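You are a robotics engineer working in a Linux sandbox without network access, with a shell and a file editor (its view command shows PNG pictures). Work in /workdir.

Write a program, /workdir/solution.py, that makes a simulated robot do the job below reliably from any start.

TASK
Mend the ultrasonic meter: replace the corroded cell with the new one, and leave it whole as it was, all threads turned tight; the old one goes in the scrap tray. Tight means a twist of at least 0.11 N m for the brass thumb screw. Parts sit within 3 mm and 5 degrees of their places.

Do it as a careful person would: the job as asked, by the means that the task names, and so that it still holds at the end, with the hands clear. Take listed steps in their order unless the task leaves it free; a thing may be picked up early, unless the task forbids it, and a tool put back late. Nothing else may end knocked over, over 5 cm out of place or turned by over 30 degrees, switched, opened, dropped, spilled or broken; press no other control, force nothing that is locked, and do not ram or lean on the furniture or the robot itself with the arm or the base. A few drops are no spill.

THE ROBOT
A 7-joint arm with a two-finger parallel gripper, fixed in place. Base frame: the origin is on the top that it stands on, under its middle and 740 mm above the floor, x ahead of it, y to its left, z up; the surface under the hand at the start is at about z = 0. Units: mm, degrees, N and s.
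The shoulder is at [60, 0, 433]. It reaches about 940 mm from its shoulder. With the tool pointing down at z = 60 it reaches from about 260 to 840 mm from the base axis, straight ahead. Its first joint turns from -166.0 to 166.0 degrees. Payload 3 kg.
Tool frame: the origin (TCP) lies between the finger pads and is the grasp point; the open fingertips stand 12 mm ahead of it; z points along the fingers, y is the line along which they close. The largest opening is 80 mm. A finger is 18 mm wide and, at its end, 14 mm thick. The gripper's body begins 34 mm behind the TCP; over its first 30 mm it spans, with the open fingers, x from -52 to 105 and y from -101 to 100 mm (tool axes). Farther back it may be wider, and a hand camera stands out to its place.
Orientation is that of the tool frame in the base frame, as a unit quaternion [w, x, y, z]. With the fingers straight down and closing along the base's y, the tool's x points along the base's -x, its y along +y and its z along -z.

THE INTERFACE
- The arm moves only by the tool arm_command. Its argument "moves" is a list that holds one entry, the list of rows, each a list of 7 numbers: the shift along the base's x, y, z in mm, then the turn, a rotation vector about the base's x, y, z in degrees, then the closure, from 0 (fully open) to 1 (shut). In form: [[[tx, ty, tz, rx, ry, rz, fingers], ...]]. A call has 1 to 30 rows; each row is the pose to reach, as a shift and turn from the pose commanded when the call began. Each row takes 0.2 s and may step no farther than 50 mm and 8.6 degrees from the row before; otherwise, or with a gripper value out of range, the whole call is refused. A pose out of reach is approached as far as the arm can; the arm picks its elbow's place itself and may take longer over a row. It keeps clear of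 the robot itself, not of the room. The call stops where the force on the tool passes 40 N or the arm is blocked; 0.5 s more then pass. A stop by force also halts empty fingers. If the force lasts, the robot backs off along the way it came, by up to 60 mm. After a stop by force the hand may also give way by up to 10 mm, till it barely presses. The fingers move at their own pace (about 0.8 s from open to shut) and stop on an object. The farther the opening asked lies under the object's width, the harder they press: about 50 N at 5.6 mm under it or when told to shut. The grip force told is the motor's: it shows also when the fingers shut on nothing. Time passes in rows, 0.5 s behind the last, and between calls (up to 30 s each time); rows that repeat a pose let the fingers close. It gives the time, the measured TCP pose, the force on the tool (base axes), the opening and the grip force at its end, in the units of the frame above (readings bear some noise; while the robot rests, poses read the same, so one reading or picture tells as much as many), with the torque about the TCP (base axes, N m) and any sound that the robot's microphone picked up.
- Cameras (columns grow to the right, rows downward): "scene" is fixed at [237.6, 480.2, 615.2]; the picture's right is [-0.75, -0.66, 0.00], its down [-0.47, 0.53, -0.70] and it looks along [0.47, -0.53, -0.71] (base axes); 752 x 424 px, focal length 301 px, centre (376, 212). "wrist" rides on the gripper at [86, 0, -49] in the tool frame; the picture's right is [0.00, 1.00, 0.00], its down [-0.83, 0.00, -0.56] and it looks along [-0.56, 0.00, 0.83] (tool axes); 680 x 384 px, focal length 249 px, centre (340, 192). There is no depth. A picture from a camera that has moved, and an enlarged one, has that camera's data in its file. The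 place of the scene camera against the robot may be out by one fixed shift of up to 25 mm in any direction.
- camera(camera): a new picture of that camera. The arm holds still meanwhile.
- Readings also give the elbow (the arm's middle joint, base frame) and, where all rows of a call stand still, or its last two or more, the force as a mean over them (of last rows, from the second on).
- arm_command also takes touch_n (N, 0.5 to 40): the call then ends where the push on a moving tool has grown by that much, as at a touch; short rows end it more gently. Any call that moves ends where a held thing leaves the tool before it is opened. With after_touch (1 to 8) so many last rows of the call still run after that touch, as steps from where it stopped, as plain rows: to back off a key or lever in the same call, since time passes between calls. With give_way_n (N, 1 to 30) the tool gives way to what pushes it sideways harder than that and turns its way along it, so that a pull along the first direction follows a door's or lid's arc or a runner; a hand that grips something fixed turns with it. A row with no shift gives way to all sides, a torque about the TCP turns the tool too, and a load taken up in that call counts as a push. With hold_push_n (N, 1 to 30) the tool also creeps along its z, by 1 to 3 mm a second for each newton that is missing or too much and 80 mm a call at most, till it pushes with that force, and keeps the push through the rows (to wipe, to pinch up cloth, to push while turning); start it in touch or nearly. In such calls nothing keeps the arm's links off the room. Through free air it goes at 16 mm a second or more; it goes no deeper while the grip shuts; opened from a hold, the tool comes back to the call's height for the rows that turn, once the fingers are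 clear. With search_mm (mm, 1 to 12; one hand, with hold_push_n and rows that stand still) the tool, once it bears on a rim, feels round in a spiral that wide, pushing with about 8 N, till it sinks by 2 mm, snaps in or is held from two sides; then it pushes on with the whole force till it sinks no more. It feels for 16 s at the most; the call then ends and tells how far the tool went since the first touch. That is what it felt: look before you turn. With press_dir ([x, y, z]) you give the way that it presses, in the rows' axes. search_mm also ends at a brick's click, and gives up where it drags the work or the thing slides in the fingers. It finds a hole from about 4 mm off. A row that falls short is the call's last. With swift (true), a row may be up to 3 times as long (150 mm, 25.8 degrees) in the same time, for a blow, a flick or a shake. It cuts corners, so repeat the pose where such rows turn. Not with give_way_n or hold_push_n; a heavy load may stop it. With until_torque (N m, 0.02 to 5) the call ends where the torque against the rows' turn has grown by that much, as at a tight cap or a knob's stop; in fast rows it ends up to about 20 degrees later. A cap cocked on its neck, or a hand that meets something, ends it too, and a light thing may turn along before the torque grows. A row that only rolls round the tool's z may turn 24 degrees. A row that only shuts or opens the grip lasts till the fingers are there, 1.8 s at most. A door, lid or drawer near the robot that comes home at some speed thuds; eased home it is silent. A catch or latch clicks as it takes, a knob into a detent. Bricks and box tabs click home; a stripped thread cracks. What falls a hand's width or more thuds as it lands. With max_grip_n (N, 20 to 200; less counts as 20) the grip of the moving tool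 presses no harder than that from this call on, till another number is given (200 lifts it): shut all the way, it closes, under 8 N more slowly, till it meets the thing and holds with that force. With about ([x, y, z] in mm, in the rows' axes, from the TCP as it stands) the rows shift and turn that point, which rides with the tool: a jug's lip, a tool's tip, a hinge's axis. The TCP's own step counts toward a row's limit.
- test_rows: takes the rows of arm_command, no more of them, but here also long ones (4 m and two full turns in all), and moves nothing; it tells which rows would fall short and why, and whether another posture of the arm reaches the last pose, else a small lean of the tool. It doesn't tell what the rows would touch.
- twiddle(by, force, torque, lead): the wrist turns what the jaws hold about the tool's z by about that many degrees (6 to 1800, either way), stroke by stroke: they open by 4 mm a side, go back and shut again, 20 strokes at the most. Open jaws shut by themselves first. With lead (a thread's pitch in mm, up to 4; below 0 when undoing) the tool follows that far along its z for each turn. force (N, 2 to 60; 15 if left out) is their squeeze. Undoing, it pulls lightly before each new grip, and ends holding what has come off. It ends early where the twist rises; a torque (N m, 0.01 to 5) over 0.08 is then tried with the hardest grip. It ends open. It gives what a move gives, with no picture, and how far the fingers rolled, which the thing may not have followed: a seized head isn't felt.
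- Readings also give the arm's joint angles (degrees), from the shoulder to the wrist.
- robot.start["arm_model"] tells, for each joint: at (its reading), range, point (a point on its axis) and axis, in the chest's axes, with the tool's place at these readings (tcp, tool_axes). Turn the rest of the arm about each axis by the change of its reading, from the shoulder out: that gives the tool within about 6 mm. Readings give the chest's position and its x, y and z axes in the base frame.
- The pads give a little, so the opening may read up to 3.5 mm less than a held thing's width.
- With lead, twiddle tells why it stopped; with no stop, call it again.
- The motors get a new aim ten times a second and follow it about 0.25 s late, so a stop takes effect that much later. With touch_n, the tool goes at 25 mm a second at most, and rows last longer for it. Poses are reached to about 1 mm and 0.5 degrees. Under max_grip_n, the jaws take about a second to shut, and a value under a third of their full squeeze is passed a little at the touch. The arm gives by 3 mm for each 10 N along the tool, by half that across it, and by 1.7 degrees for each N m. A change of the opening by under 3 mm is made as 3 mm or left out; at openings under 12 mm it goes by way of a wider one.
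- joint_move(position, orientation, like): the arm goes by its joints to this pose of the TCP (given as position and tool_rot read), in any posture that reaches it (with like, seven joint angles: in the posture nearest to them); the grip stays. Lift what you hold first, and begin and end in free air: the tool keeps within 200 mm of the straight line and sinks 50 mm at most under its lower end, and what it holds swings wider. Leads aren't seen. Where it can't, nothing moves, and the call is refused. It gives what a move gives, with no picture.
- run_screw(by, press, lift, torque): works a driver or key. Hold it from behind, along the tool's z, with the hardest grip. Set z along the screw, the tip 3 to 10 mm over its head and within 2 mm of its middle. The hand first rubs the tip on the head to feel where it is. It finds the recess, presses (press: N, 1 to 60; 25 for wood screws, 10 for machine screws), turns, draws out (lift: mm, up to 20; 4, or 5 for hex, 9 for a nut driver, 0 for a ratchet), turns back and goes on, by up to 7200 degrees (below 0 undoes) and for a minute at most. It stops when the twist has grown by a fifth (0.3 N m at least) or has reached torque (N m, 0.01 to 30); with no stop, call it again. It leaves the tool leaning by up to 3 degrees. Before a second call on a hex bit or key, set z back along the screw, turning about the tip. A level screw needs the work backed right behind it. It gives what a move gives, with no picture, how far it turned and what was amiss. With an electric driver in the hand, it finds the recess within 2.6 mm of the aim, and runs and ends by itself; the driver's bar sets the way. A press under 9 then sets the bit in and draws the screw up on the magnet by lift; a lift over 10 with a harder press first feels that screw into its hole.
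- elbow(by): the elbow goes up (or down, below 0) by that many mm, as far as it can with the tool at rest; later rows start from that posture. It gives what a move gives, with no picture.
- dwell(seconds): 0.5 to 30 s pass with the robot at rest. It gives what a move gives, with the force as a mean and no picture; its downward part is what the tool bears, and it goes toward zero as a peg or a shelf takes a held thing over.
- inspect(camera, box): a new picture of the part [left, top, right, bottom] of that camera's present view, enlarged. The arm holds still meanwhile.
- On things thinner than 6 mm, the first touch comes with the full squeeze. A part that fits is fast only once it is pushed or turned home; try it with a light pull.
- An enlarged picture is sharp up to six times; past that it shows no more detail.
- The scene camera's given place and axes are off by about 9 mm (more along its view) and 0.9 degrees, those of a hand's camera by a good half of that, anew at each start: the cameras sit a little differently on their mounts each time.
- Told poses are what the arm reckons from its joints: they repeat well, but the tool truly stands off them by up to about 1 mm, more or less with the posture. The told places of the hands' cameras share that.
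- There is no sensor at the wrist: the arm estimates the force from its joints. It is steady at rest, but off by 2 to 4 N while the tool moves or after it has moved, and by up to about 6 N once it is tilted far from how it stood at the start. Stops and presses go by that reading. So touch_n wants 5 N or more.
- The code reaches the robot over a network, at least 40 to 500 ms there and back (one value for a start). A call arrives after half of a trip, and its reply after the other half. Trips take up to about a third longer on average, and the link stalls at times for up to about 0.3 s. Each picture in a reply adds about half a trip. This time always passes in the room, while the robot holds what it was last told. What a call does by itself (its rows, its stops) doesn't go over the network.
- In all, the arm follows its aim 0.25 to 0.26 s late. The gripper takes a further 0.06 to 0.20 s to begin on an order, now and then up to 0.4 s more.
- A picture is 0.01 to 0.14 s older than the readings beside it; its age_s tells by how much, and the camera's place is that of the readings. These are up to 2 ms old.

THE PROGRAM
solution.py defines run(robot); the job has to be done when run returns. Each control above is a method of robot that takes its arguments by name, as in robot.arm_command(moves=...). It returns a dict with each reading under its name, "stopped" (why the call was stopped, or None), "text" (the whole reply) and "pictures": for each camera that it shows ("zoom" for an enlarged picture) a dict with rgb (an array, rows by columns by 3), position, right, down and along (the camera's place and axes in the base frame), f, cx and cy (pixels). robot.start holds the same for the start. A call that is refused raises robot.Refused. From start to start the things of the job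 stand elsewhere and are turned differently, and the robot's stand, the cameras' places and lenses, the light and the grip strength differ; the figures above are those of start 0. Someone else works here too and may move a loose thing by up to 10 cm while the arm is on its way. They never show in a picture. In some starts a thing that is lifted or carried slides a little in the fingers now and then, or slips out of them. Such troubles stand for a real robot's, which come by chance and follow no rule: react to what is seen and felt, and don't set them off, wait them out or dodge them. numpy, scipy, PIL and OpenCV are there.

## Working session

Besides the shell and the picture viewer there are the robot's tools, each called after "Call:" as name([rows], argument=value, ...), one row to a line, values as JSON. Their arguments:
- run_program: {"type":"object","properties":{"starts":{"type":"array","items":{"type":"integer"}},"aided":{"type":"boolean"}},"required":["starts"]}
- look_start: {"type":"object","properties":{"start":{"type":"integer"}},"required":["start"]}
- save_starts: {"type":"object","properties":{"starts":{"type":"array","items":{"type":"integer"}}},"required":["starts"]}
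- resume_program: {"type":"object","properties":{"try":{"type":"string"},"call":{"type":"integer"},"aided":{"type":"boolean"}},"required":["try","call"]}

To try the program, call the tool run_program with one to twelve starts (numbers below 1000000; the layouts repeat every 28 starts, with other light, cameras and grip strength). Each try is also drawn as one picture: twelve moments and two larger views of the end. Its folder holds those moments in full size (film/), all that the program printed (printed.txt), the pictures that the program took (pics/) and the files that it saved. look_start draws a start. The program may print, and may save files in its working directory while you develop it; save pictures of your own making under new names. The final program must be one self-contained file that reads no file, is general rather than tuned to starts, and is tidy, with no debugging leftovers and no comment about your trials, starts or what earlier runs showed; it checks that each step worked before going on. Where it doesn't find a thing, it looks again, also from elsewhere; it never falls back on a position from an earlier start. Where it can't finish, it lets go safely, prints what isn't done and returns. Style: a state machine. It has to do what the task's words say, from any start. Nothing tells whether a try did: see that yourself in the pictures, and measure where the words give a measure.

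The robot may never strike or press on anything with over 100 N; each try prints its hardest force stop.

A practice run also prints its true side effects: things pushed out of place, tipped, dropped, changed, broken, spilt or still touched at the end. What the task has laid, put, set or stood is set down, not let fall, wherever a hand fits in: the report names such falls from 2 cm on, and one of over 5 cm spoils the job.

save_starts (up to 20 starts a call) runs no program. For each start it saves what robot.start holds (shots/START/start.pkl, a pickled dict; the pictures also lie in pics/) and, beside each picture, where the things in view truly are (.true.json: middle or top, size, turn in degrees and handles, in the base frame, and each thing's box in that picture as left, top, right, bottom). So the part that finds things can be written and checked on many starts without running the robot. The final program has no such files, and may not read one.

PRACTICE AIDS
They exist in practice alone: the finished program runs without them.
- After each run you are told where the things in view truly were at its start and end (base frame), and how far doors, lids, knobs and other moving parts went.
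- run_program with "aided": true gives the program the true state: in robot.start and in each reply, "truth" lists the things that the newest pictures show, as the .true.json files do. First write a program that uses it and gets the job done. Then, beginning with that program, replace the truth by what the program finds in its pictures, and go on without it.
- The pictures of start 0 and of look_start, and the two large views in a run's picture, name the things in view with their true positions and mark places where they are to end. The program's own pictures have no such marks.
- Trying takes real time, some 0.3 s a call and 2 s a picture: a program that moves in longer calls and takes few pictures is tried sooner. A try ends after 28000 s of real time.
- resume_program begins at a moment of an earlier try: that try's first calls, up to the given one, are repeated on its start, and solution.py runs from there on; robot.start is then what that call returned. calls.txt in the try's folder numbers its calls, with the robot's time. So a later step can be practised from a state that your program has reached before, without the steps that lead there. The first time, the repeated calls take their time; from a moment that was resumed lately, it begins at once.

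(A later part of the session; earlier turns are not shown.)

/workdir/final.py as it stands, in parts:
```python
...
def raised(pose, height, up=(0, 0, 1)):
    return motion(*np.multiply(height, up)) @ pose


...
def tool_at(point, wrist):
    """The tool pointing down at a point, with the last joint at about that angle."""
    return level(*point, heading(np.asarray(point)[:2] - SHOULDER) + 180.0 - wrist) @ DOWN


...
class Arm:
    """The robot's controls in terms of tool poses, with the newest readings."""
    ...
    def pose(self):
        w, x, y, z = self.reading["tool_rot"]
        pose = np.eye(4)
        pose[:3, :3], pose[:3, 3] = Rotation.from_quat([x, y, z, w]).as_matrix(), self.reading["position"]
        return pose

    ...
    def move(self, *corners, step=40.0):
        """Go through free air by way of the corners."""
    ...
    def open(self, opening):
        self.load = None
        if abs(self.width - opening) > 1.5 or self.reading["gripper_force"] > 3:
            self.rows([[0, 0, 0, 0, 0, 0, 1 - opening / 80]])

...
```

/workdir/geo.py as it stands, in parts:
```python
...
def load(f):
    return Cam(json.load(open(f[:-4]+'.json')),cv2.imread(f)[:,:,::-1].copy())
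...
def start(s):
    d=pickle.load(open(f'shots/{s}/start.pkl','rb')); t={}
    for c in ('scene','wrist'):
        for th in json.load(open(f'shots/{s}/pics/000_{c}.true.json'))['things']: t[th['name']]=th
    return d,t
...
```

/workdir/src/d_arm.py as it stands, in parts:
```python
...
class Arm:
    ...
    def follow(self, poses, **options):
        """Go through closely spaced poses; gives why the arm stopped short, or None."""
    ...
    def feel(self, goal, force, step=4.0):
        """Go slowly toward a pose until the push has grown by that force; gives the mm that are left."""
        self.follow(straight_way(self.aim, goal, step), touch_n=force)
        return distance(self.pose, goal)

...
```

View /workdir/runs/063_start1015/film.png

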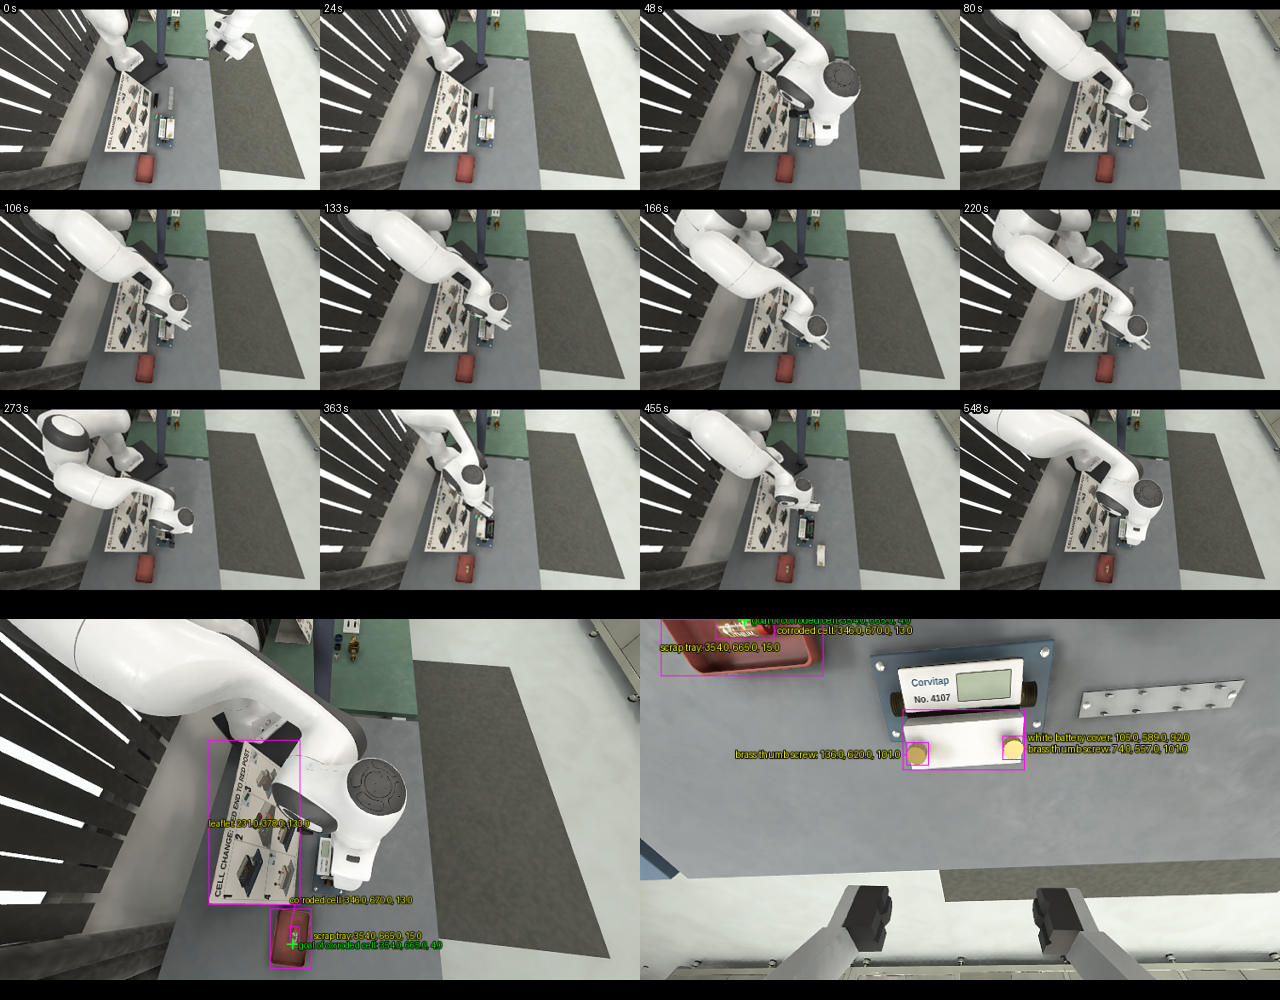

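```bash
cd /workdir && cat > t25.py <<'E'
import sys,pickle,numpy as np
def swivel(rd):
    S=np.array([60,0,433.]); E=np.array(rd['elbow']); P=np.array(rd['position'])
    from scipy.spatial.transform import Rotation as R
    w,x,y,z=rd['tool_rot']; M=R.from_quat([x,y,z,w]).as_matrix()
    W=P-210*M[:,2]; out=(W-S)*[1,1,0]; out/=np.linalg.norm(out); W=W-88*out
    a=(W-S)/np.linalg.norm(W-S); left=np.cross([0,0,1],a); left/=np.linalg.norm(left); up=np.cross(a,left)
    e=E-S; return np.degrees(np.arctan2(e@left,e@up)), e@left
if __name__=='__main__':
    r=pickle.load(open('runs/%s/rec.pkl'%sys.argv[1],'rb'))
    for x in r['rec']:
        rd=x['reading']; print(x['n'],x['state'],rd['time'],rd['position'],'elbow',rd['elbow'],'sw %.0f %.0f'%swivel(rd),np.round(rd['joint angles']).astype(int).tolist())
E
python3 t25.py 063_start1015; cat runs/063_start1015/pics/000_scene.json; grep -l "forearm\|upper arm\|elbow on\|something outside" runs/*/log.txt
```

```text
19 locate_meter 38.5 [86.6, 582.4, 379.8] elbow [148.8, 129.2, 719.0] sw -20 -83 [27, 19, 65, 114, -21, 59, 14]
21 locate_meter 41.7 [99.7, 587.4, 380.5] elbow [126.9, 131.9, 723.8] sw -14 -58 [37, 16, 52, 113, -14, 58, 75]
23 survey 43.6 [100.7, 595.0, 340.3] elbow [142.9, 152.0, 710.0] sw -17 -72 [40, 21, 49, 114, -19, 54, 78]
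25 survey 48.0 [101.1, 595.1, 340.1] elbow [211.0, 152.0, 679.1] sw -35 -140 [24, 34, 70, 112, -37, 61, -30]
27 survey 52.3 [101.4, 595.3, 340.1] elbow [281.0, 156.9, 616.2] sw -56 -209 [18, 53, 83, 110, -56, 73, -136]
29 survey 57.4 [75.3, 511.3, 184.9] elbow [305.2, 152.1, 587.0] sw -55 -241 [16, 56, 71, 129, -72, 56, -125]
31 survey 60.6 [157.6, 585.7, 175.4] elbow [292.2, 180.0, 576.0] sw -51 -200 [24, 56, 61, 112, -63, 55, -72]
33 survey 63.5 [75.2, 511.3, 175.0] elbow [257.0, 168.1, 632.9] sw -41 -192 [24, 44, 60, 130, -61, 44, -10]
35 survey 66.7 [157.1, 585.2, 190.0] elbow [240.1, 189.0, 628.9] sw -35 -147 [32, 43, 50, 115, -47, 45, 40]
37 survey 69.5 [75.8, 511.5, 179.6] elbow [179.9, 177.9, 678.9] sw -24 -115 [41, 29, 44, 132, -40, 32, 98]
97 fetch_cover 241.3 [105.4, 588.2, 145.7] elbow [304.0, 196.3, 526.9] sw -61 -228 [25, 67, 65, 112, -75, 60, -98]
103 park_cover 249.9 [105.0, 588.4, 128.3] elbow [301.9, 201.9, 518.0] sw -61 -226 [26, 68, 64, 111, -76, 59, -97]
106 park_cover 255.4 [145.1, 548.1, 128.8] elbow [323.0, 164.0, 535.1] sw -59 -235 [18, 65, 63, 118, -77, 56, -99]
109 park_cover 258.7 [145.0, 549.1, 116.5] elbow [325.1, 167.1, 526.0] sw -60 -237 [19, 66, 62, 117, -79, 56, -98]
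114 park_cover 265.7 [144.6, 548.5, 150.3] elbow [323.1, 158.2, 546.1] sw -59 -236 [17, 63, 66, 119, -74, 58, -100]
121 bin_old_cell 279.1 [304.1, 633.6, 199.8] elbow [323.0, 172.0, 521.9] sw -62 -183 [19, 68, 67, 92, -67, 68, -125]
127 check_tray 289.7 [346.8, 669.9, 120.4] elbow [301.0, 217.9, 466.0] sw -60 -135 [30, 76, 57, 74, -64, 64, -131]
139 fetch_cell 304.4 [109.9, 459.4, 160.3] elbow [316.9, 113.1, 599.0] sw -52 -243 [8, 53, 68, 137, -76, 50, -111]
148 fetch_cell 322.6 [113.3, 455.1, 159.6] elbow [303.1, 117.0, 617.1] sw -48 -228 [9, 48, 66, 138, -73, 46, -112]
153 fetch_cell 336.7 [111.5, 457.7, 160.5] elbow [289.1, 124.1, 630.1] sw -44 -214 [12, 45, 64, 138, -70, 43, -124]
156 fetch_cell 345.2 [112.1, 457.6, 240.3] elbow [109.0, 106.0, 738.1] sw -7 -37 [33, 8, 49, 145, -13, 30, 79]
159 fetch_cell 354.4 [110.3, 457.6, 179.9] elbow [151.9, 148.0, 709.3] sw -14 -75 [41, 20, 38, 143, -31, 24, 92]
163 fetch_cover 365.6 [145.3, 548.0, 233.2] elbow [170.1, 162.0, 693.8] sw -18 -84 [40, 25, 41, 125, -26, 39, 88]
165 fetch_cover 370.6 [137.7, 549.2, 151.2] elbow [185.0, 211.9, 647.0] sw -23 -106 [49, 36, 34, 120, -46, 40, 71]
172 park_cover 385.1 [146.9, 743.8, 55.1] elbow [165.2, 309.1, 444.8] sw -37 -69 [64, 76, 32, 62, -40, 52, 55]
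175 park_cover 388.2 [145.9, 744.8, 46.4] elbow [158.0, 311.1, 434.0] sw -37 -63 [65, 77, 31, 59, -40, 54, 54]
178 park_cover 391.5 [146.8, 744.9, 32.8] elbow [156.0, 312.0, 422.9] sw -38 -61 [66, 79, 31, 57, -40, 53, 54]
183 park_cover 397.6 [146.8, 745.0, 67.2] elbow [162.0, 310.1, 451.9] sw -36 -66 [64, 74, 31, 62, -39, 54, 54]
185 fetch_cell 401.2 [111.5, 458.1, 158.3] elbow [184.9, 159.1, 690.1] sw -21 -106 [37, 26, 40, 141, -43, 24, 69]
189 fetch_cell 417.0 [100.9, 451.0, 68.9] elbow [324.9, 155.0, 545.0] sw -55 -250 [18, 61, 54, 132, -88, 45, -164]
198 fetch_cell 438.2 [9.5, 416.0, 219.8] elbow [279.0, 108.0, 650.0] sw -47 -230 [7, 45, 82, 147, -66, 50, -125]
201 fetch_cell 446.9 [72.1, 450.5, 68.4] elbow [207.0, 226.2, 617.1] sw -31 -155 [47, 43, 36, 131, -66, 37, 102]
203 fetch_cell 449.1 [76.7, 452.2, 159.8] elbow [208.0, 156.1, 678.0] sw -28 -142 [29, 31, 51, 141, -54, 30, 89]
206 fetch_cell 452.6 [66.4, 462.6, 86.2] elbow [210.1, 214.0, 628.9] sw -30 -152 [44, 41, 35, 134, -74, 24, 100]
215 insert_cell 476.5 [75.5, 624.0, 129.1] elbow [184.1, 263.0, 580.9] sw -33 -125 [55, 51, 38, 101, -47, 51, 73]
217 insert_cell 478.4 [106.6, 592.4, 129.6] elbow [195.1, 243.1, 605.1] sw -30 -126 [51, 46, 37, 110, -50, 45, 74]
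219 insert_cell 480.1 [106.8, 592.3, 116.6] elbow [199.0, 247.0, 595.2] sw -32 -129 [51, 48, 37, 109, -52, 45, 75]
231 check_cell 501.3 [104.9, 588.7, 154.1] elbow [281.0, 202.8, 562.0] sw -52 -205 [29, 59, 60, 112, -67, 54, -100]
233 fetch_cover 503.9 [144.4, 714.3, 149.5] elbow [233.9, 270.0, 495.8] sw -56 -141 [45, 70, 56, 79, -61, 63, -112]
236 fetch_cover 513.9 [148.4, 745.2, 68.2] elbow [167.1, 308.0, 449.0] sw -38 -70 [63, 75, 33, 61, -40, 55, 54]
243 seat_cover 526.3 [104.8, 588.1, 138.1] elbow [205.0, 229.1, 615.2] sw -30 -127 [47, 44, 38, 114, -45, 37, 70]
246 seat_cover 531.8 [103.7, 589.4, 127.6] elbow [204.9, 235.0, 608.0] sw -30 -127 [48, 45, 37, 114, -46, 37, 70]
249 seat_cover 536.4 [104.0, 589.4, 109.5] elbow [209.0, 241.1, 595.1] sw -31 -131 [48, 48, 36, 112, -48, 36, 72]
254 seat_cover 543.9 [104.6, 588.3, 143.3] elbow [206.1, 227.0, 617.0] sw -30 -129 [46, 44, 39, 114, -45, 38, 69]
{"position": [210.1, 637.9, 767.7], "right": [-0.7743, 0.6329, 0.0], "down": [0.5764, 0.7052, -0.4129], "along": [-0.2613, -0.3197, -0.9108], "f": 264.9, "cx": 376.0, "cy": 212.0, "age_s": 0.038}runs/053_start534/log.txt
runs/063_start1015/log.txt
```

View /workdir/runs/063_start1015/pics/000_scene.png

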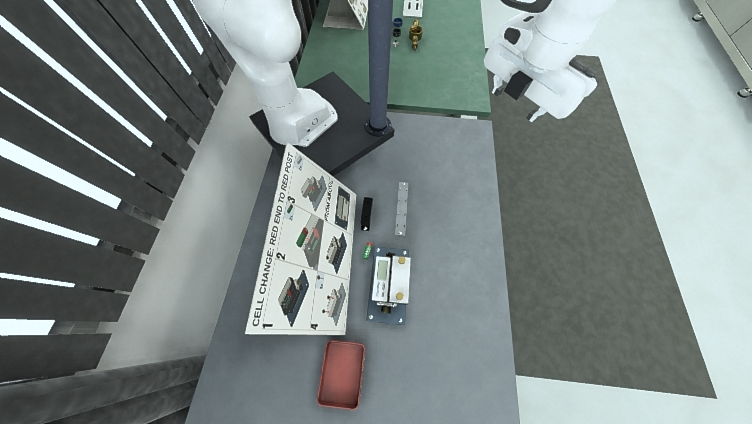

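```bash
cd /workdir && grep -n "outside" runs/053_start534/log.txt | cut -c1-200 | head; cat > t26.py <<'E'
import sys,pickle,glob,numpy as np,collections
from t25 import swivel
by=collections.defaultdict(list)
for f in sorted(glob.glob('runs/0[3-9][0-9]_start*/rec.pkl')):
    if int(f[5:8])<48: continue
    try: r=pickle.load(open(f,'rb'))
    except Exception as e: continue
    s=int(f.split('start')[1].split('/')[0])
    if r['meter'] is None or not r['rec']: continue
    M=np.array(r['meter']); 
    sw=np.array([swivel(x['reading']) for x in r['rec']]); E=np.array([x['reading']['elbow'] for x in r['rec']])
    ym=(E-M[:3,3])@M[:3,1]
    by[s%28].append('%s/%d sw %4.0f..%4.0f lat %4.0f..%4.0f  elbow y_meter %4.0f..%4.0f zmin %.0f | base y_m %4.0f az %4.0f'%(f[5:8],s,sw[:,0].min(),sw[:,0].max(),sw[:,1].min(),sw[:,1].max(),ym.min(),ym.max(),E[:,2].min(),(np.array([60,0,0])-M[:3,3])@M[:3,1],np.degrees(np.arctan2(M[1,3],M[0,3]-60))))
for k in sorted(by):
    for l in by[k][-2:]: print(k,l)
E
python3 t26.py; ls shots | head -50 | tr '\n' ' '
```

```text
44:     #133 arm_command t269.3 p[540.3, 236.9, 142.0] F[1.6, -3.7, 1.0] w79.8 g0.0 J7 -18 stopped in row 2: the arm was blocked (forearm on something outside);  
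45:       !! Blocked ('stopped in row 2: the arm was blocked (forearm on something outside); the commanded pose is now the measured one',) at ['park_cover:1458', 'set_cover_down:1443', '_tip:1806', 'm
0 055/532 sw   -3..  24 lat  -15.. 119  elbow y_meter   15.. 163 zmin 653 | base y_m  191 az   22
0 056/532 sw  -11..  25 lat  -61..  93  elbow y_meter    9.. 267 zmin 624 | base y_m  191 az   22
1 048/505 sw   -6..  28 lat  -26..  90  elbow y_meter   75.. 238 zmin 522 | base y_m  292 az   31
1 049/533 sw   -3..  27 lat  -16.. 118  elbow y_meter   65.. 237 zmin 618 | base y_m  292 az   31
2 052/534 sw   -3..  18 lat  -18..  83  elbow y_meter   98.. 235 zmin 642 | base y_m  292 az   31
2 053/534 sw  -19..  18 lat  -89..  81  elbow y_meter   99.. 298 zmin 642 | base y_m  291 az   31
3 048/507 sw   -7..  17 lat  -38..  73  elbow y_meter   18.. 169 zmin 544 | base y_m  191 az   24
3 049/535 sw   -2..  27 lat   -8.. 134  elbow y_meter  -11.. 184 zmin 654 | base y_m  193 az   24
4 051/536 sw   -3..  33 lat  -13.. 159  elbow y_meter -214.. -84 zmin 636 | base y_m -116 az   31
4 054/536 sw   -3..  27 lat  -14.. 137  elbow y_meter -199.. -84 zmin 659 | base y_m -115 az   31
5 048/509 sw   -2..  14 lat  -10..  52  elbow y_meter   92.. 253 zmin 575 | base y_m  292 az   38
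5 049/537 sw   -1..  25 lat   -4.. 122  elbow y_meter   69.. 263 zmin 651 | base y_m  293 az   37
6 048/510 sw  -24..   8 lat  -98..  43  elbow y_meter  189.. 345 zmin 528 | base y_m  384 az   86
6 050/538 sw  -34..   1 lat -143..   4  elbow y_meter  230.. 382 zmin 601 | base y_m  385 az   86
7 050/539 sw  -39..  -4 lat -162.. -18  elbow y_meter  240.. 403 zmin 589 | base y_m  384 az   86
7 063/1015 sw  -62..  -7 lat -250.. -37  elbow y_meter  232.. 486 zmin 423 | base y_m  385 az   86
8 050/540 sw   -1..  22 lat   -6.. 110  elbow y_meter   47.. 225 zmin 662 | base y_m  250 az  -13
9 056/541 sw   -1..  37 lat   -6.. 176  elbow y_meter   39.. 259 zmin 625 | base y_m  291 az   34
9 063/1017 sw   -8..  21 lat  -40..  76  elbow y_meter   82.. 255 zmin 523 | base y_m  292 az   34
10 050/542 sw   -7..  17 lat  -39..  80  elbow y_meter  131.. 283 zmin 641 | base y_m  342 az   39
10 052/542 sw  -13..   9 lat  -62..  47  elbow y_meter  167.. 290 zmin 657 | base y_m  342 az   39
11 051/543 sw   -7..  34 lat  -37.. 172  elbow y_meter -217.. -56 zmin 632 | base y_m  -99 az   79
11 054/543 sw  -27..  37 lat -146.. 175  elbow y_meter -236..  22 zmin 636 | base y_m  -99 az   79
12 055/544 sw    2..  44 lat    9.. 194  elbow y_meter   23.. 239 zmin 594 | base y_m  299 az  -11
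12 056/544 sw    2..  46 lat    9.. 204  elbow y_meter   20.. 238 zmin 590 | base y_m  299 az  -11
13 055/545 sw  -21..  15 lat  -87..  87  elbow y_meter -161..  71 zmin 646 | base y_m  -67 az   37
13 056/545 sw   -3..  34 lat  -15.. 159  elbow y_meter -176.. -15 zmin 623 | base y_m  -66 az   37
14 057/546 sw  -15..   9 lat  -73..  50  elbow y_meter -133..   5 zmin 512 | base y_m  -98 az   79
15 057/547 sw   -4..  10 lat  -23..  56  elbow y_meter   16.. 201 zmin 545 | base y_m  235 az   73
16 057/548 sw  -13..  20 lat  -59..  75  elbow y_meter  114.. 279 zmin 537 | base y_m  341 az   39
17 057/549 sw   -3..  40 lat  -15.. 175  elbow y_meter -109.. 130 zmin 529 | base y_m -100 az   57
17 063/1025 sw   -1..  29 lat   -6.. 132  elbow y_meter  -98..  91 zmin 548 | base y_m -101 az   57
18 057/550 sw    0..  16 lat    1..  85  elbow y_meter -170.. -54 zmin 543 | base y_m -147 az   72
18 063/1026 sw   -4..  44 lat  -20.. 210  elbow y_meter -274..-117 zmin 513 | base y_m -150 az   71
19 057/551 sw   -5..  23 lat  -26..  89  elbow y_meter   91.. 269 zmin 516 | base y_m  341 az   35
20 057/552 sw   -0..  34 lat   -2.. 116  elbow y_meter   35.. 203 zmin 520 | base y_m  242 az   27
20 063/1000 sw   -1..  28 lat   -7.. 121  elbow y_meter   30.. 199 zmin 530 | base y_m  242 az   27
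21 057/553 sw    0..  49 lat    1.. 161  elbow y_meter    4.. 204 zmin 495 | base y_m  243 az   27
22 057/554 sw   -5..  27 lat  -22..  92  elbow y_meter   77.. 219 zmin 498 | base y_m  281 az  -63
23 057/555 sw   -2..  25 lat  -13.. 109  elbow y_meter   95.. 276 zmin 577 | base y_m  341 az   38
24 057/556 sw  -19..   7 lat  -84..  39  elbow y_meter   91.. 208 zmin 507 | base y_m  234 az   70
24 063/1004 sw  -25..   4 lat -108..  23  elbow y_meter  113.. 224 zmin 507 | base y_m  235 az   70
25 057/557 sw   -5..  23 lat  -23..  82  elbow y_meter   61.. 209 zmin 535 | base y_m  242 az   27
26 063/1006 sw    1..  42 lat    4.. 173  elbow y_meter  -21.. 198 zmin 496 | base y_m  250 az  -18
27 048/531 sw  -18..  34 lat  -81.. 100  elbow y_meter   53.. 199 zmin 522 | base y_m  241 az   27
0 1 10 101 102 106 107 108 11 118 119 12 123 126 127 129 13 130 134 135 136 14 146 147 15 151 152 154 155 158 16 162 164 166 17 174 175 179 18 180 182 183 186 19 190 192 194 2 20 202 
```

```bash
cd /workdir && cat src/a_geom.py src/b_view.py src/c_find.py src/d_arm.py > solution.py && cat >> solution.py <<'E'
def swivel(rd):
    S=np.array([60,0,433.]); E=np.array(rd['elbow']); P=np.array(rd['position'])
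    w,x,y,z=rd['tool_rot']; M=Rotation.from_quat([x,y,z,w]).as_matrix()
    W=P-210*M[:,2]; out=(W-S)*[1,1,0]; out/=np.linalg.norm(out); W=W-88*out
    a=(W-S)/np.linalg.norm(W-S); left=np.cross([0,0,1],a); left/=np.linalg.norm(left); up=np.cross(a,left)
    e=E-S; return np.degrees(np.arctan2(e@left,e@up)), e@left
def run(robot):
    d=robot.camera(camera='wrist'); robot.start['pictures']=d['pictures']
    arm=Arm(robot); arm.closure=1-arm.width/80
    def show(t):
        rd=arm.reading; print(t,rd['time'],rd['position'],'elbow',rd['elbow'],'sw %.0f %.0f'%swivel(rd),np.round(rd['joint angles']).astype(int).tolist(),rd['stopped'])
    def elbow(by):
        arm.reading=robot.elbow(by=by); show('elbow%d'%by); print('   ',arm.reading['text'][:150].replace('\n',' | '),'...',arm.reading['text'][-120:].replace('\n',' | '))
    show('start')
    arm.move(raised(arm.pose,380-arm.pose[2,3])); show('up')
    arm.move(tool_at((100,590,380),0)); show('w0')
    elbow(200)
    for w in (65,-55,-170,-55,65,-100):
        arm.move(tool_at((100,590,340),w)); show('w%d'%w)
    elbow(200)
    for i in range(3):
        arm.move(arm.aim,raised(arm.aim,-30),arm.aim,step=3); show('idle')
    arm.move(tool_at((105,590,200),-100)); show('low')
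    elbow(200)
    arm.move(tool_at((340,670,200),-130)); show('tray')
    elbow(200)
    arm.move(tool_at((110,460,200),-130)); show('cell')
    elbow(200)
    arm.move(tool_at((110,460,200),70)); show('cell')
    elbow(200)
    arm.move(tool_at((110,460,200),-170)); show('cell')
    elbow(200)
E
```

```text
(no output)
```

Call:
resume_program(try="runs/063_start1015", call=16)

```text
start 1015: the program ran to its end; ended at 109 s after 27 calls; force stops 0; side effects: none; picture: runs/064_start1015/film.png
truly, at the start (base frame, mm): white battery cover middle [105.0, 588.0, 92.0], turned -135.0 degrees; new cell middle [111.0, 457.0, 9.0], turned -146.0 degrees; brass thumb screw middle [136.0, 620.0, 97.0], turned -135.0 degrees; brass thumb screw middle [74.0, 557.0, 97.0], turned -135.0 degrees; scrap tray top [354.0, 665.0, 4.0], turned 45.0 degrees
truly, at the end (base frame, mm): white battery cover middle [105.0, 588.0, 92.0], turned -135.0 degrees; new cell middle [111.0, 457.0, 9.0], turned -146.0 degrees; brass thumb screw middle [136.0, 620.0, 97.0], turned -135.0 degrees; brass thumb screw middle [74.0, 557.0, 97.0], turned -135.0 degrees; scrap tray top [354.0, 665.0, 4.0], turned 45.0 degrees; leaflet middle [231.0, 378.0, 133.0], turned -131.0 degrees; scrap tray middle [354.0, 665.0, 15.0], turned -135.0 degrees
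659.1] sw -22 -96 [49, 34, 37, 117, -31, 39, -80] None
elbow200 85.2 [104.9, 589.9, 199.8] elbow [103.1, 215.0, 675.1] sw -6 -26 [75, 28, 11, 118, -8, 35, -95] None
    time: 85.2 | position: [104.9, 589.9, 199.8] | tool_rot: [-0.001, 0.999, 0.05, -0.003] | wrist_force: [-0.4, 0.2, 0.5] | wrist_torque: [0.03, -0.05, 0.11] | gri ... s the arm can: row 1 | chest position: [-0.1, -0.2, 433.1] | chest axes: [[1.0, 0.0, 0.0], [0.0, 1.0, 0.0], [0.0, 0.0, 1.0]]
tray 87.5 [339.7, 670.0, 199.5] elbow [190.8, 258.0, 584.2] sw -7 -21 [61, 48, 9, 82, -8, 51, -126] None
elbow200 88.6 [339.7, 670.0, 199.4] elbow [190.8, 258.0, 584.2] sw -7 -21 [61, 48, 9, 82, -8, 51, -126] None
    time: 88.6 | position: [339.7, 670.0, 199.4] | tool_rot: [0.001, 0.989, 0.15, -0.001] | wrist_force: [-0.9, -1.1, 0.3] | wrist_torque: [0.12, -0.01, 0.07] | gri ... s the arm can: row 1 | chest position: [-0.1, -0.2, 433.1] | chest axes: [[1.0, 0.0, 0.0], [0.0, 1.0, 0.0], [0.0, 0.0, 1.0]]
cell 91.1 [110.4, 459.4, 200.1] elbow [100.1, 141.0, 725.0] sw -5 -25 [64, 12, 18, 145, -10, 24, -123] None
elbow200 92.2 [110.6, 459.7, 200.1] elbow [100.1, 141.0, 725.0] sw -5 -24 [64, 12, 18, 145, -10, 24, -123] None
    time: 92.2 | position: [110.6, 459.7, 200.1] | tool_rot: [-0.002, 0.958, 0.287, 0.0] | wrist_force: [1.3, 1.5, -0.1] | wrist_torque: [0.0, 0.16, 0.12] | grip_wi ... s the arm can: row 1 | chest position: [-0.1, -0.2, 433.1] | chest axes: [[1.0, 0.0, 0.0], [0.0, 1.0, 0.0], [0.0, 0.0, 1.0]]
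cell 99.0 [110.1, 460.1, 200.0] elbow [61.1, 145.8, 724.9] sw 3 15 [96, 12, -12, 145, 6, 24, 65] None
elbow200 100.1 [110.1, 460.2, 200.1] elbow [61.1, 145.8, 724.9] sw 3 15 [96, 12, -12, 145, 6, 24, 65] None
    time: 100.1 | position: [110.1, 460.2, 200.1] | tool_rot: [-0.001, -0.12, 0.993, 0.001] | wrist_force: [-0.3, -0.3, -1.2] | wrist_torque: [0.09, -0.04, 0.15] |  ... s the arm can: row 1 | chest position: [-0.1, -0.2, 433.1] | chest axes: [[1.0, 0.0, 0.0], [0.0, 1.0, 0.0], [0.0, 0.0, 1.0]]
cell 108.2 [109.8, 460.1, 199.9] elbow [109.1, 140.0, 724.0] sw -6 -34 [58, 13, 24, 144, -14, 24, -160] None
elbow200 109.2 [109.8, 460.1, 199.9] elbow [109.1, 140.0, 724.0] sw -6 -34 [58, 13, 24, 144, -14, 24, -160] None
    time: 109.2 | position: [109.8, 460.1, 199.9] | tool_rot: [0.001, 0.8, 0.6, 0.002] | wrist_force: [-1.0, -0.5, -1.5] | wrist_torque: [0.12, -0.13, 0.11] | grip_ ... s the arm can: row 1 | chest position: [-0.1, -0.2, 433.1] | chest axes: [[1.0, 0.0, 0.0], [0.0, 1.0, 0.0], [0.0, 0.0, 1.0]]
```

```bash
cd /workdir && cp final.py solution.py && grep -v '^    ' runs/064_start1015/printed.txt | cut -c1-170
```

```text
start 35.8 [152.5, 525.0, 389.0] elbow [74.9, 81.2, 749.0] sw -0 -1 [10, 0, 70, 125, 0, 55, 0] None
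up 37.3 [152.6, 524.7, 380.2] elbow [85.1, 83.2, 748.0] sw -2 -10 [10, 2, 70, 126, -2, 54, 2] None
w0 38.8 [100.1, 589.8, 380.4] elbow [156.2, 134.2, 714.9] sw -21 -87 [28, 21, 63, 112, -22, 60, 15] None
elbow200 40.0 [100.2, 589.7, 380.4] elbow [140.9, 133.9, 720.0] sw -17 -72 [32, 18, 58, 113, -18, 59, 13] None
w65 42.7 [100.6, 589.7, 339.7] elbow [130.8, 149.0, 715.1] sw -14 -60 [44, 18, 45, 115, -16, 53, 76] None
w-55 46.9 [100.0, 589.9, 340.9] elbow [185.0, 146.9, 697.2] sw -27 -115 [27, 28, 64, 114, -30, 57, -35] None
w-170 50.8 [99.8, 589.2, 339.9] elbow [263.1, 148.9, 640.8] sw -49 -193 [18, 46, 80, 112, -51, 68, -138] None
w-55 54.8 [99.9, 590.0, 340.7] elbow [184.0, 146.9, 697.1] sw -27 -114 [27, 28, 64, 114, -30, 57, -35] None
w65 58.7 [99.8, 590.0, 339.8] elbow [127.1, 148.9, 716.1] sw -13 -57 [46, 18, 43, 115, -15, 53, 75] None
w-100 64.8 [99.9, 589.9, 339.9] elbow [212.9, 147.9, 681.0] sw -35 -143 [22, 34, 71, 113, -37, 60, -76] None
elbow200 66.4 [99.8, 589.8, 339.9] elbow [133.1, 148.0, 715.0] sw -15 -63 [43, 18, 46, 115, -17, 53, -89] None
idle 71.6 [100.4, 589.9, 339.7] elbow [133.8, 148.1, 715.1] sw -15 -64 [42, 18, 46, 115, -17, 53, -89] None
idle 76.7 [100.1, 589.9, 339.7] elbow [133.8, 148.1, 715.1] sw -15 -64 [42, 19, 46, 115, -17, 53, -89] None
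idle 81.9 [99.6, 590.2, 339.8] elbow [134.1, 147.9, 714.0] sw -15 -64 [42, 19, 47, 115, -17, 53, -88] None
low 83.6 [105.3, 589.9, 199.7] elbow [173.0, 206.9, 659.1] sw -22 -96 [49, 34, 37, 117, -31, 39, -80] None
elbow200 85.2 [104.9, 589.9, 199.8] elbow [103.1, 215.0, 675.1] sw -6 -26 [75, 28, 11, 118, -8, 35, -95] None
tray 87.5 [339.7, 670.0, 199.5] elbow [190.8, 258.0, 584.2] sw -7 -21 [61, 48, 9, 82, -8, 51, -126] None
elbow200 88.6 [339.7, 670.0, 199.4] elbow [190.8, 258.0, 584.2] sw -7 -21 [61, 48, 9, 82, -8, 51, -126] None
cell 91.1 [110.4, 459.4, 200.1] elbow [100.1, 141.0, 725.0] sw -5 -25 [64, 12, 18, 145, -10, 24, -123] None
elbow200 92.2 [110.6, 459.7, 200.1] elbow [100.1, 141.0, 725.0] sw -5 -24 [64, 12, 18, 145, -10, 24, -123] None
cell 99.0 [110.1, 460.1, 200.0] elbow [61.1, 145.8, 724.9] sw 3 15 [96, 12, -12, 145, 6, 24, 65] None
elbow200 100.1 [110.1, 460.2, 200.1] elbow [61.1, 145.8, 724.9] sw 3 15 [96, 12, -12, 145, 6, 24, 65] None
cell 108.2 [109.8, 460.1, 199.9] elbow [109.1, 140.0, 724.0] sw -6 -34 [58, 13, 24, 144, -14, 24, -160] None
elbow200 109.2 [109.8, 460.1, 199.9] elbow [109.1, 140.0, 724.0] sw -6 -34 [58, 13, 24, 144, -14, 24, -160] None
```

```bash
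cd /workdir && cat > solution.py <<'E'
def run(robot):
    d=robot.start
    print(d['text'][:900])
    d=robot.camera(camera='wrist'); print([(t['name'],t.get('centre'),t['yaw'],t.get('tilt')) for t in d['truth']])
    d=robot.camera(camera='scene'); print([(t['name'],t.get('centre'),t['yaw'],t.get('tilt')) for t in d['truth']])
E
sed -n 1,140p src/a_geom.py
```

```text
"""Change the cell of the ultrasonic meter.

A state machine: find the meter, calibrate the hand camera on its display, undo the thumb screws,
lift the cover off with the screws hanging in it, put the old cell in the scrap tray, press the new
one in with its red end at the red post, put the cover back and tighten the screws.
After a mishap the hand backs off, looks again and takes the job up where it stands.

Units are mm, degrees and N. Poses are 4x4 matrices. The meter's frame lies on the table under the
middle of the cover, with x toward the red post and y toward the display.
"""
import itertools
from collections import Counter
from contextlib import suppress
from dataclasses import dataclass
from functools import cache

import cv2
import numpy as np
from scipy import ndimage
from scipy.optimize import least_squares
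from scipy.spatial.transform import Rotation

# ---------------------------------------------------------------- sizes of the parts

DECK_Z = 78.0
SCREW_X = 44.0
HEAD_RADIUS = 9.0
THREAD_PITCH, THREAD_ANGLE = 0.7, 2200.0
COVER_LENGTH, COVER_WIDTH, COVER_HEIGHT = 111.0, 45.0, 28.0
CELL_RADIUS, CELL_RIM_RADIUS = 9.0, 8.8
CELL_BACK, CELL_BAND, CELL_FRONT = -24.35, 16.1, 23.55
CELL_LENGTH, CELL_SEAT_Z, CELL_ON_CLIPS_Z = 50.0, 91.0, 97.5
SLEEVE_HUES, SLEEVE_XS, BAND_XS = {"old cell": "brown", "new cell": "green"}, range(-20, 13, 4), (18, 20, 22)
LCD = (-3.5, 45.5, 35.4, 58.9)
LCD_Z = 84.3
TRAY_LENGTH, TRAY_WIDTH, TRAY_HEIGHT, TRAY_FLOOR = 140.0, 100.0, 30.0, 4.0
LEAFLET_WIDTH, LEAFLET_HEIGHT, LEAFLET_LEAN, LEAFLET_DEPTH = 420.0, 265.0, 125.0, 195.0

# Boxes are (x0, x1, y0, y1, z0, z1).
METER_BODY = (-57, 57, -24, 68, 0, LCD_Z)
METER_PLATE = (-104, 104, -28, 76, 0, 11)
METER_PARTS = [(-57, 57, -24, 68, 0, DECK_Z), (-57, 57, 28, 68, DECK_Z, LCD_Z),  # case, display
               (-65, 65, -1, 51, 0, 58), (-79, 79, 10, 40, 20, 52), METER_PLATE]  # clamp, pipe
CELL_HOLDER = [(-31, -25.5, -16, 16, DECK_Z, 100), (25.5, 31, -16, 16, DECK_Z, 100),  # posts
               (-23, -17, -13, 13, DECK_Z, 96), (17, 23, -13, 13, DECK_Z, 96)]  # clips
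SCREW_STAND = [(168, 250, 98, 126, 0, 43), (155, 265, 98, 126, 0, 8)]
PEG_STRIP = [(150, 342, -14, 17, 0, 4)] + [(x - 3, x + 3, y - 1.5, y + 1.5, 0, 13)
                                           for x in (180, 220, 270, 310) for y in (-9.5, 12.5)]
COVER_BOX = (-COVER_LENGTH / 2, COVER_LENGTH / 2, -COVER_WIDTH / 2, COVER_WIDTH / 2, 0, COVER_HEIGHT)
HEAD_BOXES = [(x - 11, x + 11, -11, 11, COVER_HEIGHT, COVER_HEIGHT + 21) for x in (-SCREW_X, SCREW_X)]
CELL_BOX = (-26, 26, -9, 9, -9, 9)
TRAY_PARTS = [(-72, -61, -52, 52, 0, 32), (61, 72, -52, 52, 0, 32), (-72, 72, -52, -41, 0, 32),
              (-72, 72, 41, 52, 0, 32), (-72, 72, -52, 52, 0, TRAY_FLOOR)]
SHAPES = {"cover": [COVER_BOX] + HEAD_BOXES, "old cell": [CELL_BOX], "new cell": [CELL_BOX], "scrap tray": TRAY_PARTS}

# The robot: its slab and mast in the base frame, its hand in the tool frame.
SHOULDER, SHOULDER_Z = np.array([60.0, 0.0]), 433.0
WRIST_BEHIND, WRIST_INWARD, WRIST_REACH = 207.0, 88.0, 695.0
WRIST_ANGLES = (-223.0, 130.0)
ROBOT_STAND = [(-230, 145, -115, 220, 0, 102), (-200, -130, 145, 215, 0, 900)]
TABLE = (-2000, 2000, -2000, 2000, -100, 0)
FINGERTIP = 12.0
HAND_BOXES = [(-24, 24, -101, 101, -105, -34), (-53, -24, -17, 17, -88, -45),
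              (70, 106, -16, 16, -88, -42), (24, 70, -7, 7, -100, -65), (-45, 45, -90, 85, -160, -105)]
WRIST_BOXES = [(-120, 46, -48, 56, -52, 82), (-136, -40, -48, 130, -36, 82)]


def finger_boxes(opening, narrowest=None):
    """The two fingers; with narrowest, all the room that they pass through while they close that far."""
    inner, outer = (opening if narrowest is None else narrowest) / 2, opening / 2
    return [(-9, 9, *sorted((side * inner, side * (outer + thickness))), top, tip)
            for side in (-1, 1) for thickness, top, tip in ((14, -8, FINGERTIP), (19, -16, -8), (25, -34, -16))]


# ---------------------------------------------------------------- poses

DOWN = np.diag([1.0, -1.0, -1.0, 1.0])  # frame @ DOWN is the tool pointing down, its camera on the frame's +x side


def wrap(angle):
    return (angle + 180.0) % 360.0 - 180.0


def unit(vector):
    return vector / np.linalg.norm(vector, axis=-1, keepdims=True)


def heading(vector):
    return float(np.degrees(np.arctan2(vector[1], vector[0])))


def motion(x=0.0, y=0.0, z=0.0, rx=0.0, ry=0.0, rz=0.0):
    """The pose of a shift and a rotation vector."""
    pose = np.eye(4)
    pose[:3, :3] = cv2.Rodrigues(np.radians([rx, ry, rz]).astype(float))[0]
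    pose[:3, 3] = x, y, z
    return pose


def level(x, y, z, yaw):
    return motion(x, y, z, rz=yaw)


def raised(pose, height, up=(0, 0, 1)):
    return motion(*np.multiply(height, up)) @ pose


def inverse(pose):
    return np.linalg.inv(pose)


def apply(pose, points):
    return np.asarray(points, float) @ pose[:3, :3].T + pose[:3, 3]


def place(pose):
    return pose[:3, 3]


def yaw_of(pose):
    return heading(pose[:3, 0])


def tilt_of(pose):
    return float(np.degrees(np.arccos(np.clip(abs(pose[2, 2]), 0, 1))))


def rotation_between(start, end):
    return Rotation.from_matrix(end[:3, :3] @ start[:3, :3].T).as_rotvec(degrees=True)


def stepped(pose, step):
    """A pose after a shift and a turn about its own origin, both in the base's axes."""
    after = motion(0, 0, 0, *step[3:6]) @ pose
    after[:3, 3] = place(pose) + step[:3]
    return after


def step_between(start, end):
    return np.concatenate([place(end) - place(start), rotation_between(start, end)])
```

Call:
resume_program(try="runs/061_start1026", call=124, aided=true)

```text
start 1026: the program ran to its end; ended at 277 s after 2 calls; force stops 0; side effects: none; picture: runs/065_start1026/film.png
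truly, at the start (base frame, mm): white battery cover middle [208.0, 440.0, 92.0], turned -90.0 degrees; new cell middle [340.0, 328.0, 9.0], turned -165.0 degrees; brass thumb screw middle [208.0, 484.0, 97.0], turned -90.0 degrees; brass thumb screw middle [208.0, 396.0, 97.0], turned -90.0 degrees; scrap tray top [330.0, 670.0, 4.0], turned 90.0 degrees
truly, at the end (base frame, mm): white battery cover middle [266.0, 440.0, 98.0], turned -90.0 degrees; new cell middle [266.0, 279.0, 9.0], turned -157.0 degrees; brass thumb screw middle [266.0, 483.0, 108.0], turned 106.0 degrees; brass thumb screw middle [266.0, 395.0, 108.0], turned 105.0 degrees; corroded cell middle [323.0, 663.0, 13.0], turned -45.0 degrees; scrap tray top [330.0, 670.0, 4.0], turned 90.0 degrees; leaflet middle [495.0, 499.0, 133.0], turned -90.0 degrees; scrap tray middle [330.0, 670.0, 15.0], turned -90.0 degrees
time: 276.4
position: [267.3, 278.1, 19.9]
tool_rot: [-0.002, -0.404, 0.915, 0.0]
wrist_force: [-0.8, -0.7, 0.6]
wrist_torque: [-0.09, -0.04, -0.11]
grip_width: 39.4
gripper_force: 0.0
joint angles: [111.3, 52.4, -36.3, 141.7, 104.5, 29.2, -67.1]
elbow: [0.0, 289.0, 572.8]
joints allow a turn about the tool's z of: [270.0, -150.0]
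chest position: [-0.0, 0.0, 433.0]
chest axes: [[1.0, 0.0, 0.0], [0.0, 1.0, 0.0], [0.0, 0.0, 1.0]]
stopped in row 8: the force on the tool changed by as much as was asked; the commanded pose now lies on the row's line, as far along as the tool got
[('white battery cover', [266.0, 440.0, 98.0], -90.0, 0), ('new cell', [266.0, 279.0, 9.0], -157.0, 52), ('brass thumb screw', [266.0, 483.0, 108.0], 106.0, 4), ('brass thumb screw', [266.0, 395.0, 108.0], 105.0, 4), ('scrap tray', None, 90.0, None), ('leaflet', [495.0, 499.0, 133.0], -90.0, 0), ('scrap tray', [330.0, 670.0, 15.0], -90.0, 0)]
[('white battery cover', [266.0, 440.0, 98.0], -90.0, 0), ('new cell', [266.0, 279.0, 9.0], -157.0, 52), ('brass thumb screw', [266.0, 483.0, 108.0], 106.0, 4), ('brass thumb screw', [266.0, 395.0, 108.0], 105.0, 4), ('corroded cell', [323.0, 663.0, 13.0], -45.0, 58), ('scrap tray', None, 90.0, None), ('leaflet', [495.0, 499.0, 133.0], -90.0, 0), ('scrap tray', [330.0, 670.0, 15.0], -90.0, 0)]
```

```bash
cd /workdir && cat src/a_geom.py src/b_view.py src/c_find.py src/d_arm.py > solution.py && cat >> solution.py <<'E'
def run(robot):
    d=robot.camera(camera='wrist'); robot.start['pictures']=d['pictures']
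    arm=Arm(robot); arm.closure=1-40/80
    def show(t):
        rd=arm.reading; print(t,rd['time'],rd['position'],rd['wrist_force'],rd['wrist_torque'],'elbow',rd['elbow'],np.round(rd['joint angles']).astype(int).tolist(),(rd['stopped'] or '')[:60])
    show('start'); p=arm.pose
    robot.camera(camera='scene')
    for z in (19,18,17,16,15,14):
        arm.follow([raised(p,z-p[2,3])]); show(z)
        if np.linalg.norm(arm.force)>15: break
    robot.inspect(camera='wrist',box=[170,190,510,384])
    arm.move(raised(p,25)); show('up')
    arm.feel(raised(p,-6),9); show('feel')
    arm.move(raised(p,25)); show('up')
    arm.reading=robot.elbow(by=200); show('elbow')
    arm.feel(raised(p,-6),9); show('feel')
E
```

```text
(no output)
```

Call:
resume_program(try="runs/061_start1026", call=124, aided=true)

```text
start 1026: the program ran to its end; ended at 295 s after 14 calls; force stops 0; side effects: none; picture: runs/066_start1026/film.png
truly, at the start (base frame, mm): white battery cover middle [208.0, 440.0, 92.0], turned -90.0 degrees; new cell middle [340.0, 328.0, 9.0], turned -165.0 degrees; brass thumb screw middle [208.0, 484.0, 97.0], turned -90.0 degrees; brass thumb screw middle [208.0, 396.0, 97.0], turned -90.0 degrees; scrap tray top [330.0, 670.0, 4.0], turned 90.0 degrees
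truly, at the end (base frame, mm): white battery cover middle [266.0, 440.0, 98.0], turned -90.0 degrees; new cell middle [266.0, 279.0, 9.0], turned -157.0 degrees; brass thumb screw middle [266.0, 483.0, 108.0], turned 106.0 degrees; brass thumb screw middle [266.0, 395.0, 108.0], turned 105.0 degrees; corroded cell middle [323.0, 663.0, 13.0], turned -45.0 degrees; scrap tray top [330.0, 670.0, 4.0], turned 90.0 degrees; leaflet middle [495.0, 499.0, 133.0], turned -90.0 degrees; scrap tray middle [330.0, 670.0, 15.0], turned -90.0 degrees
start 276.4 [267.3, 278.1, 19.9] [-0.8, -0.7, 0.6] [-0.09, -0.04, -0.11] elbow [0.0, 289.0, 572.8] [111, 52, -36, 142, 104, 29, -67] stopped in row 8: the force on the tool changed by as much a
19 278.4 [266.9, 278.3, 19.4] [-1.0, -0.4, 1.9] [-0.13, -0.07, -0.13] elbow [0.0, 289.0, 572.8] [111, 52, -36, 142, 105, 29, -67] 
18 279.5 [266.7, 278.3, 18.9] [-1.1, 0.0, 2.4] [-0.18, -0.04, -0.14] elbow [-0.2, 289.0, 572.1] [111, 53, -36, 142, 105, 29, -67] 
17 280.7 [266.9, 278.3, 18.5] [-4.5, -1.2, 6.4] [-0.24, -0.32, -0.25] elbow [-1.0, 288.9, 571.0] [111, 53, -36, 142, 105, 29, -67] 
16 282.0 [266.8, 278.2, 17.8] [-6.1, -1.5, 6.9] [-0.22, -0.39, -0.25] elbow [-1.0, 290.0, 570.9] [111, 53, -36, 142, 105, 29, -67] 
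15 283.1 [266.9, 278.2, 17.6] [-6.7, -1.6, 9.9] [-0.28, -0.51, -0.28] elbow [-2.1, 289.9, 570.0] [112, 53, -36, 141, 106, 28, -67] 
14 284.3 [267.0, 278.3, 17.5] [-4.9, -0.8, 12.4] [-0.33, -0.61, -0.26] elbow [-2.9, 290.0, 570.0] [112, 53, -36, 141, 106, 28, -67] 
up 285.9 [266.9, 278.6, 44.4] [-0.1, 0.3, 1.6] [-0.01, 0.12, -0.03] elbow [2.8, 275.0, 598.9] [112, 47, -38, 145, 100, 28, -65] 
feel 288.2 [267.5, 278.3, 20.9] [0.1, -0.9, -0.5] [0.18, 0.11, -0.03] elbow [1.0, 288.0, 575.0] [111, 52, -36, 142, 104, 29, -67] stopped in row 8: the force on the tool changed by as much a
up 289.4 [267.5, 278.6, 44.9] [-1.1, 0.2, 0.0] [0.11, 0.02, 0.03] elbow [3.0, 274.9, 599.3] [112, 47, -38, 145, 100, 28, -65] 
elbow 292.7 [267.5, 278.3, 44.7] [-0.3, -0.7, 1.2] [0.02, -0.08, 0.0] elbow [210.1, 201.1, 642.0] [50, 36, 10, 153, 34, -10, -23] 
feel 295.3 [266.5, 277.7, 18.1] [-0.4, -0.1, 0.4] [-0.09, 0.06, -0.14] elbow [229.0, 211.9, 615.0] [48, 42, 11, 151, 32, -14, -23] stopped in row 9: the force on the tool changed by as much a
```

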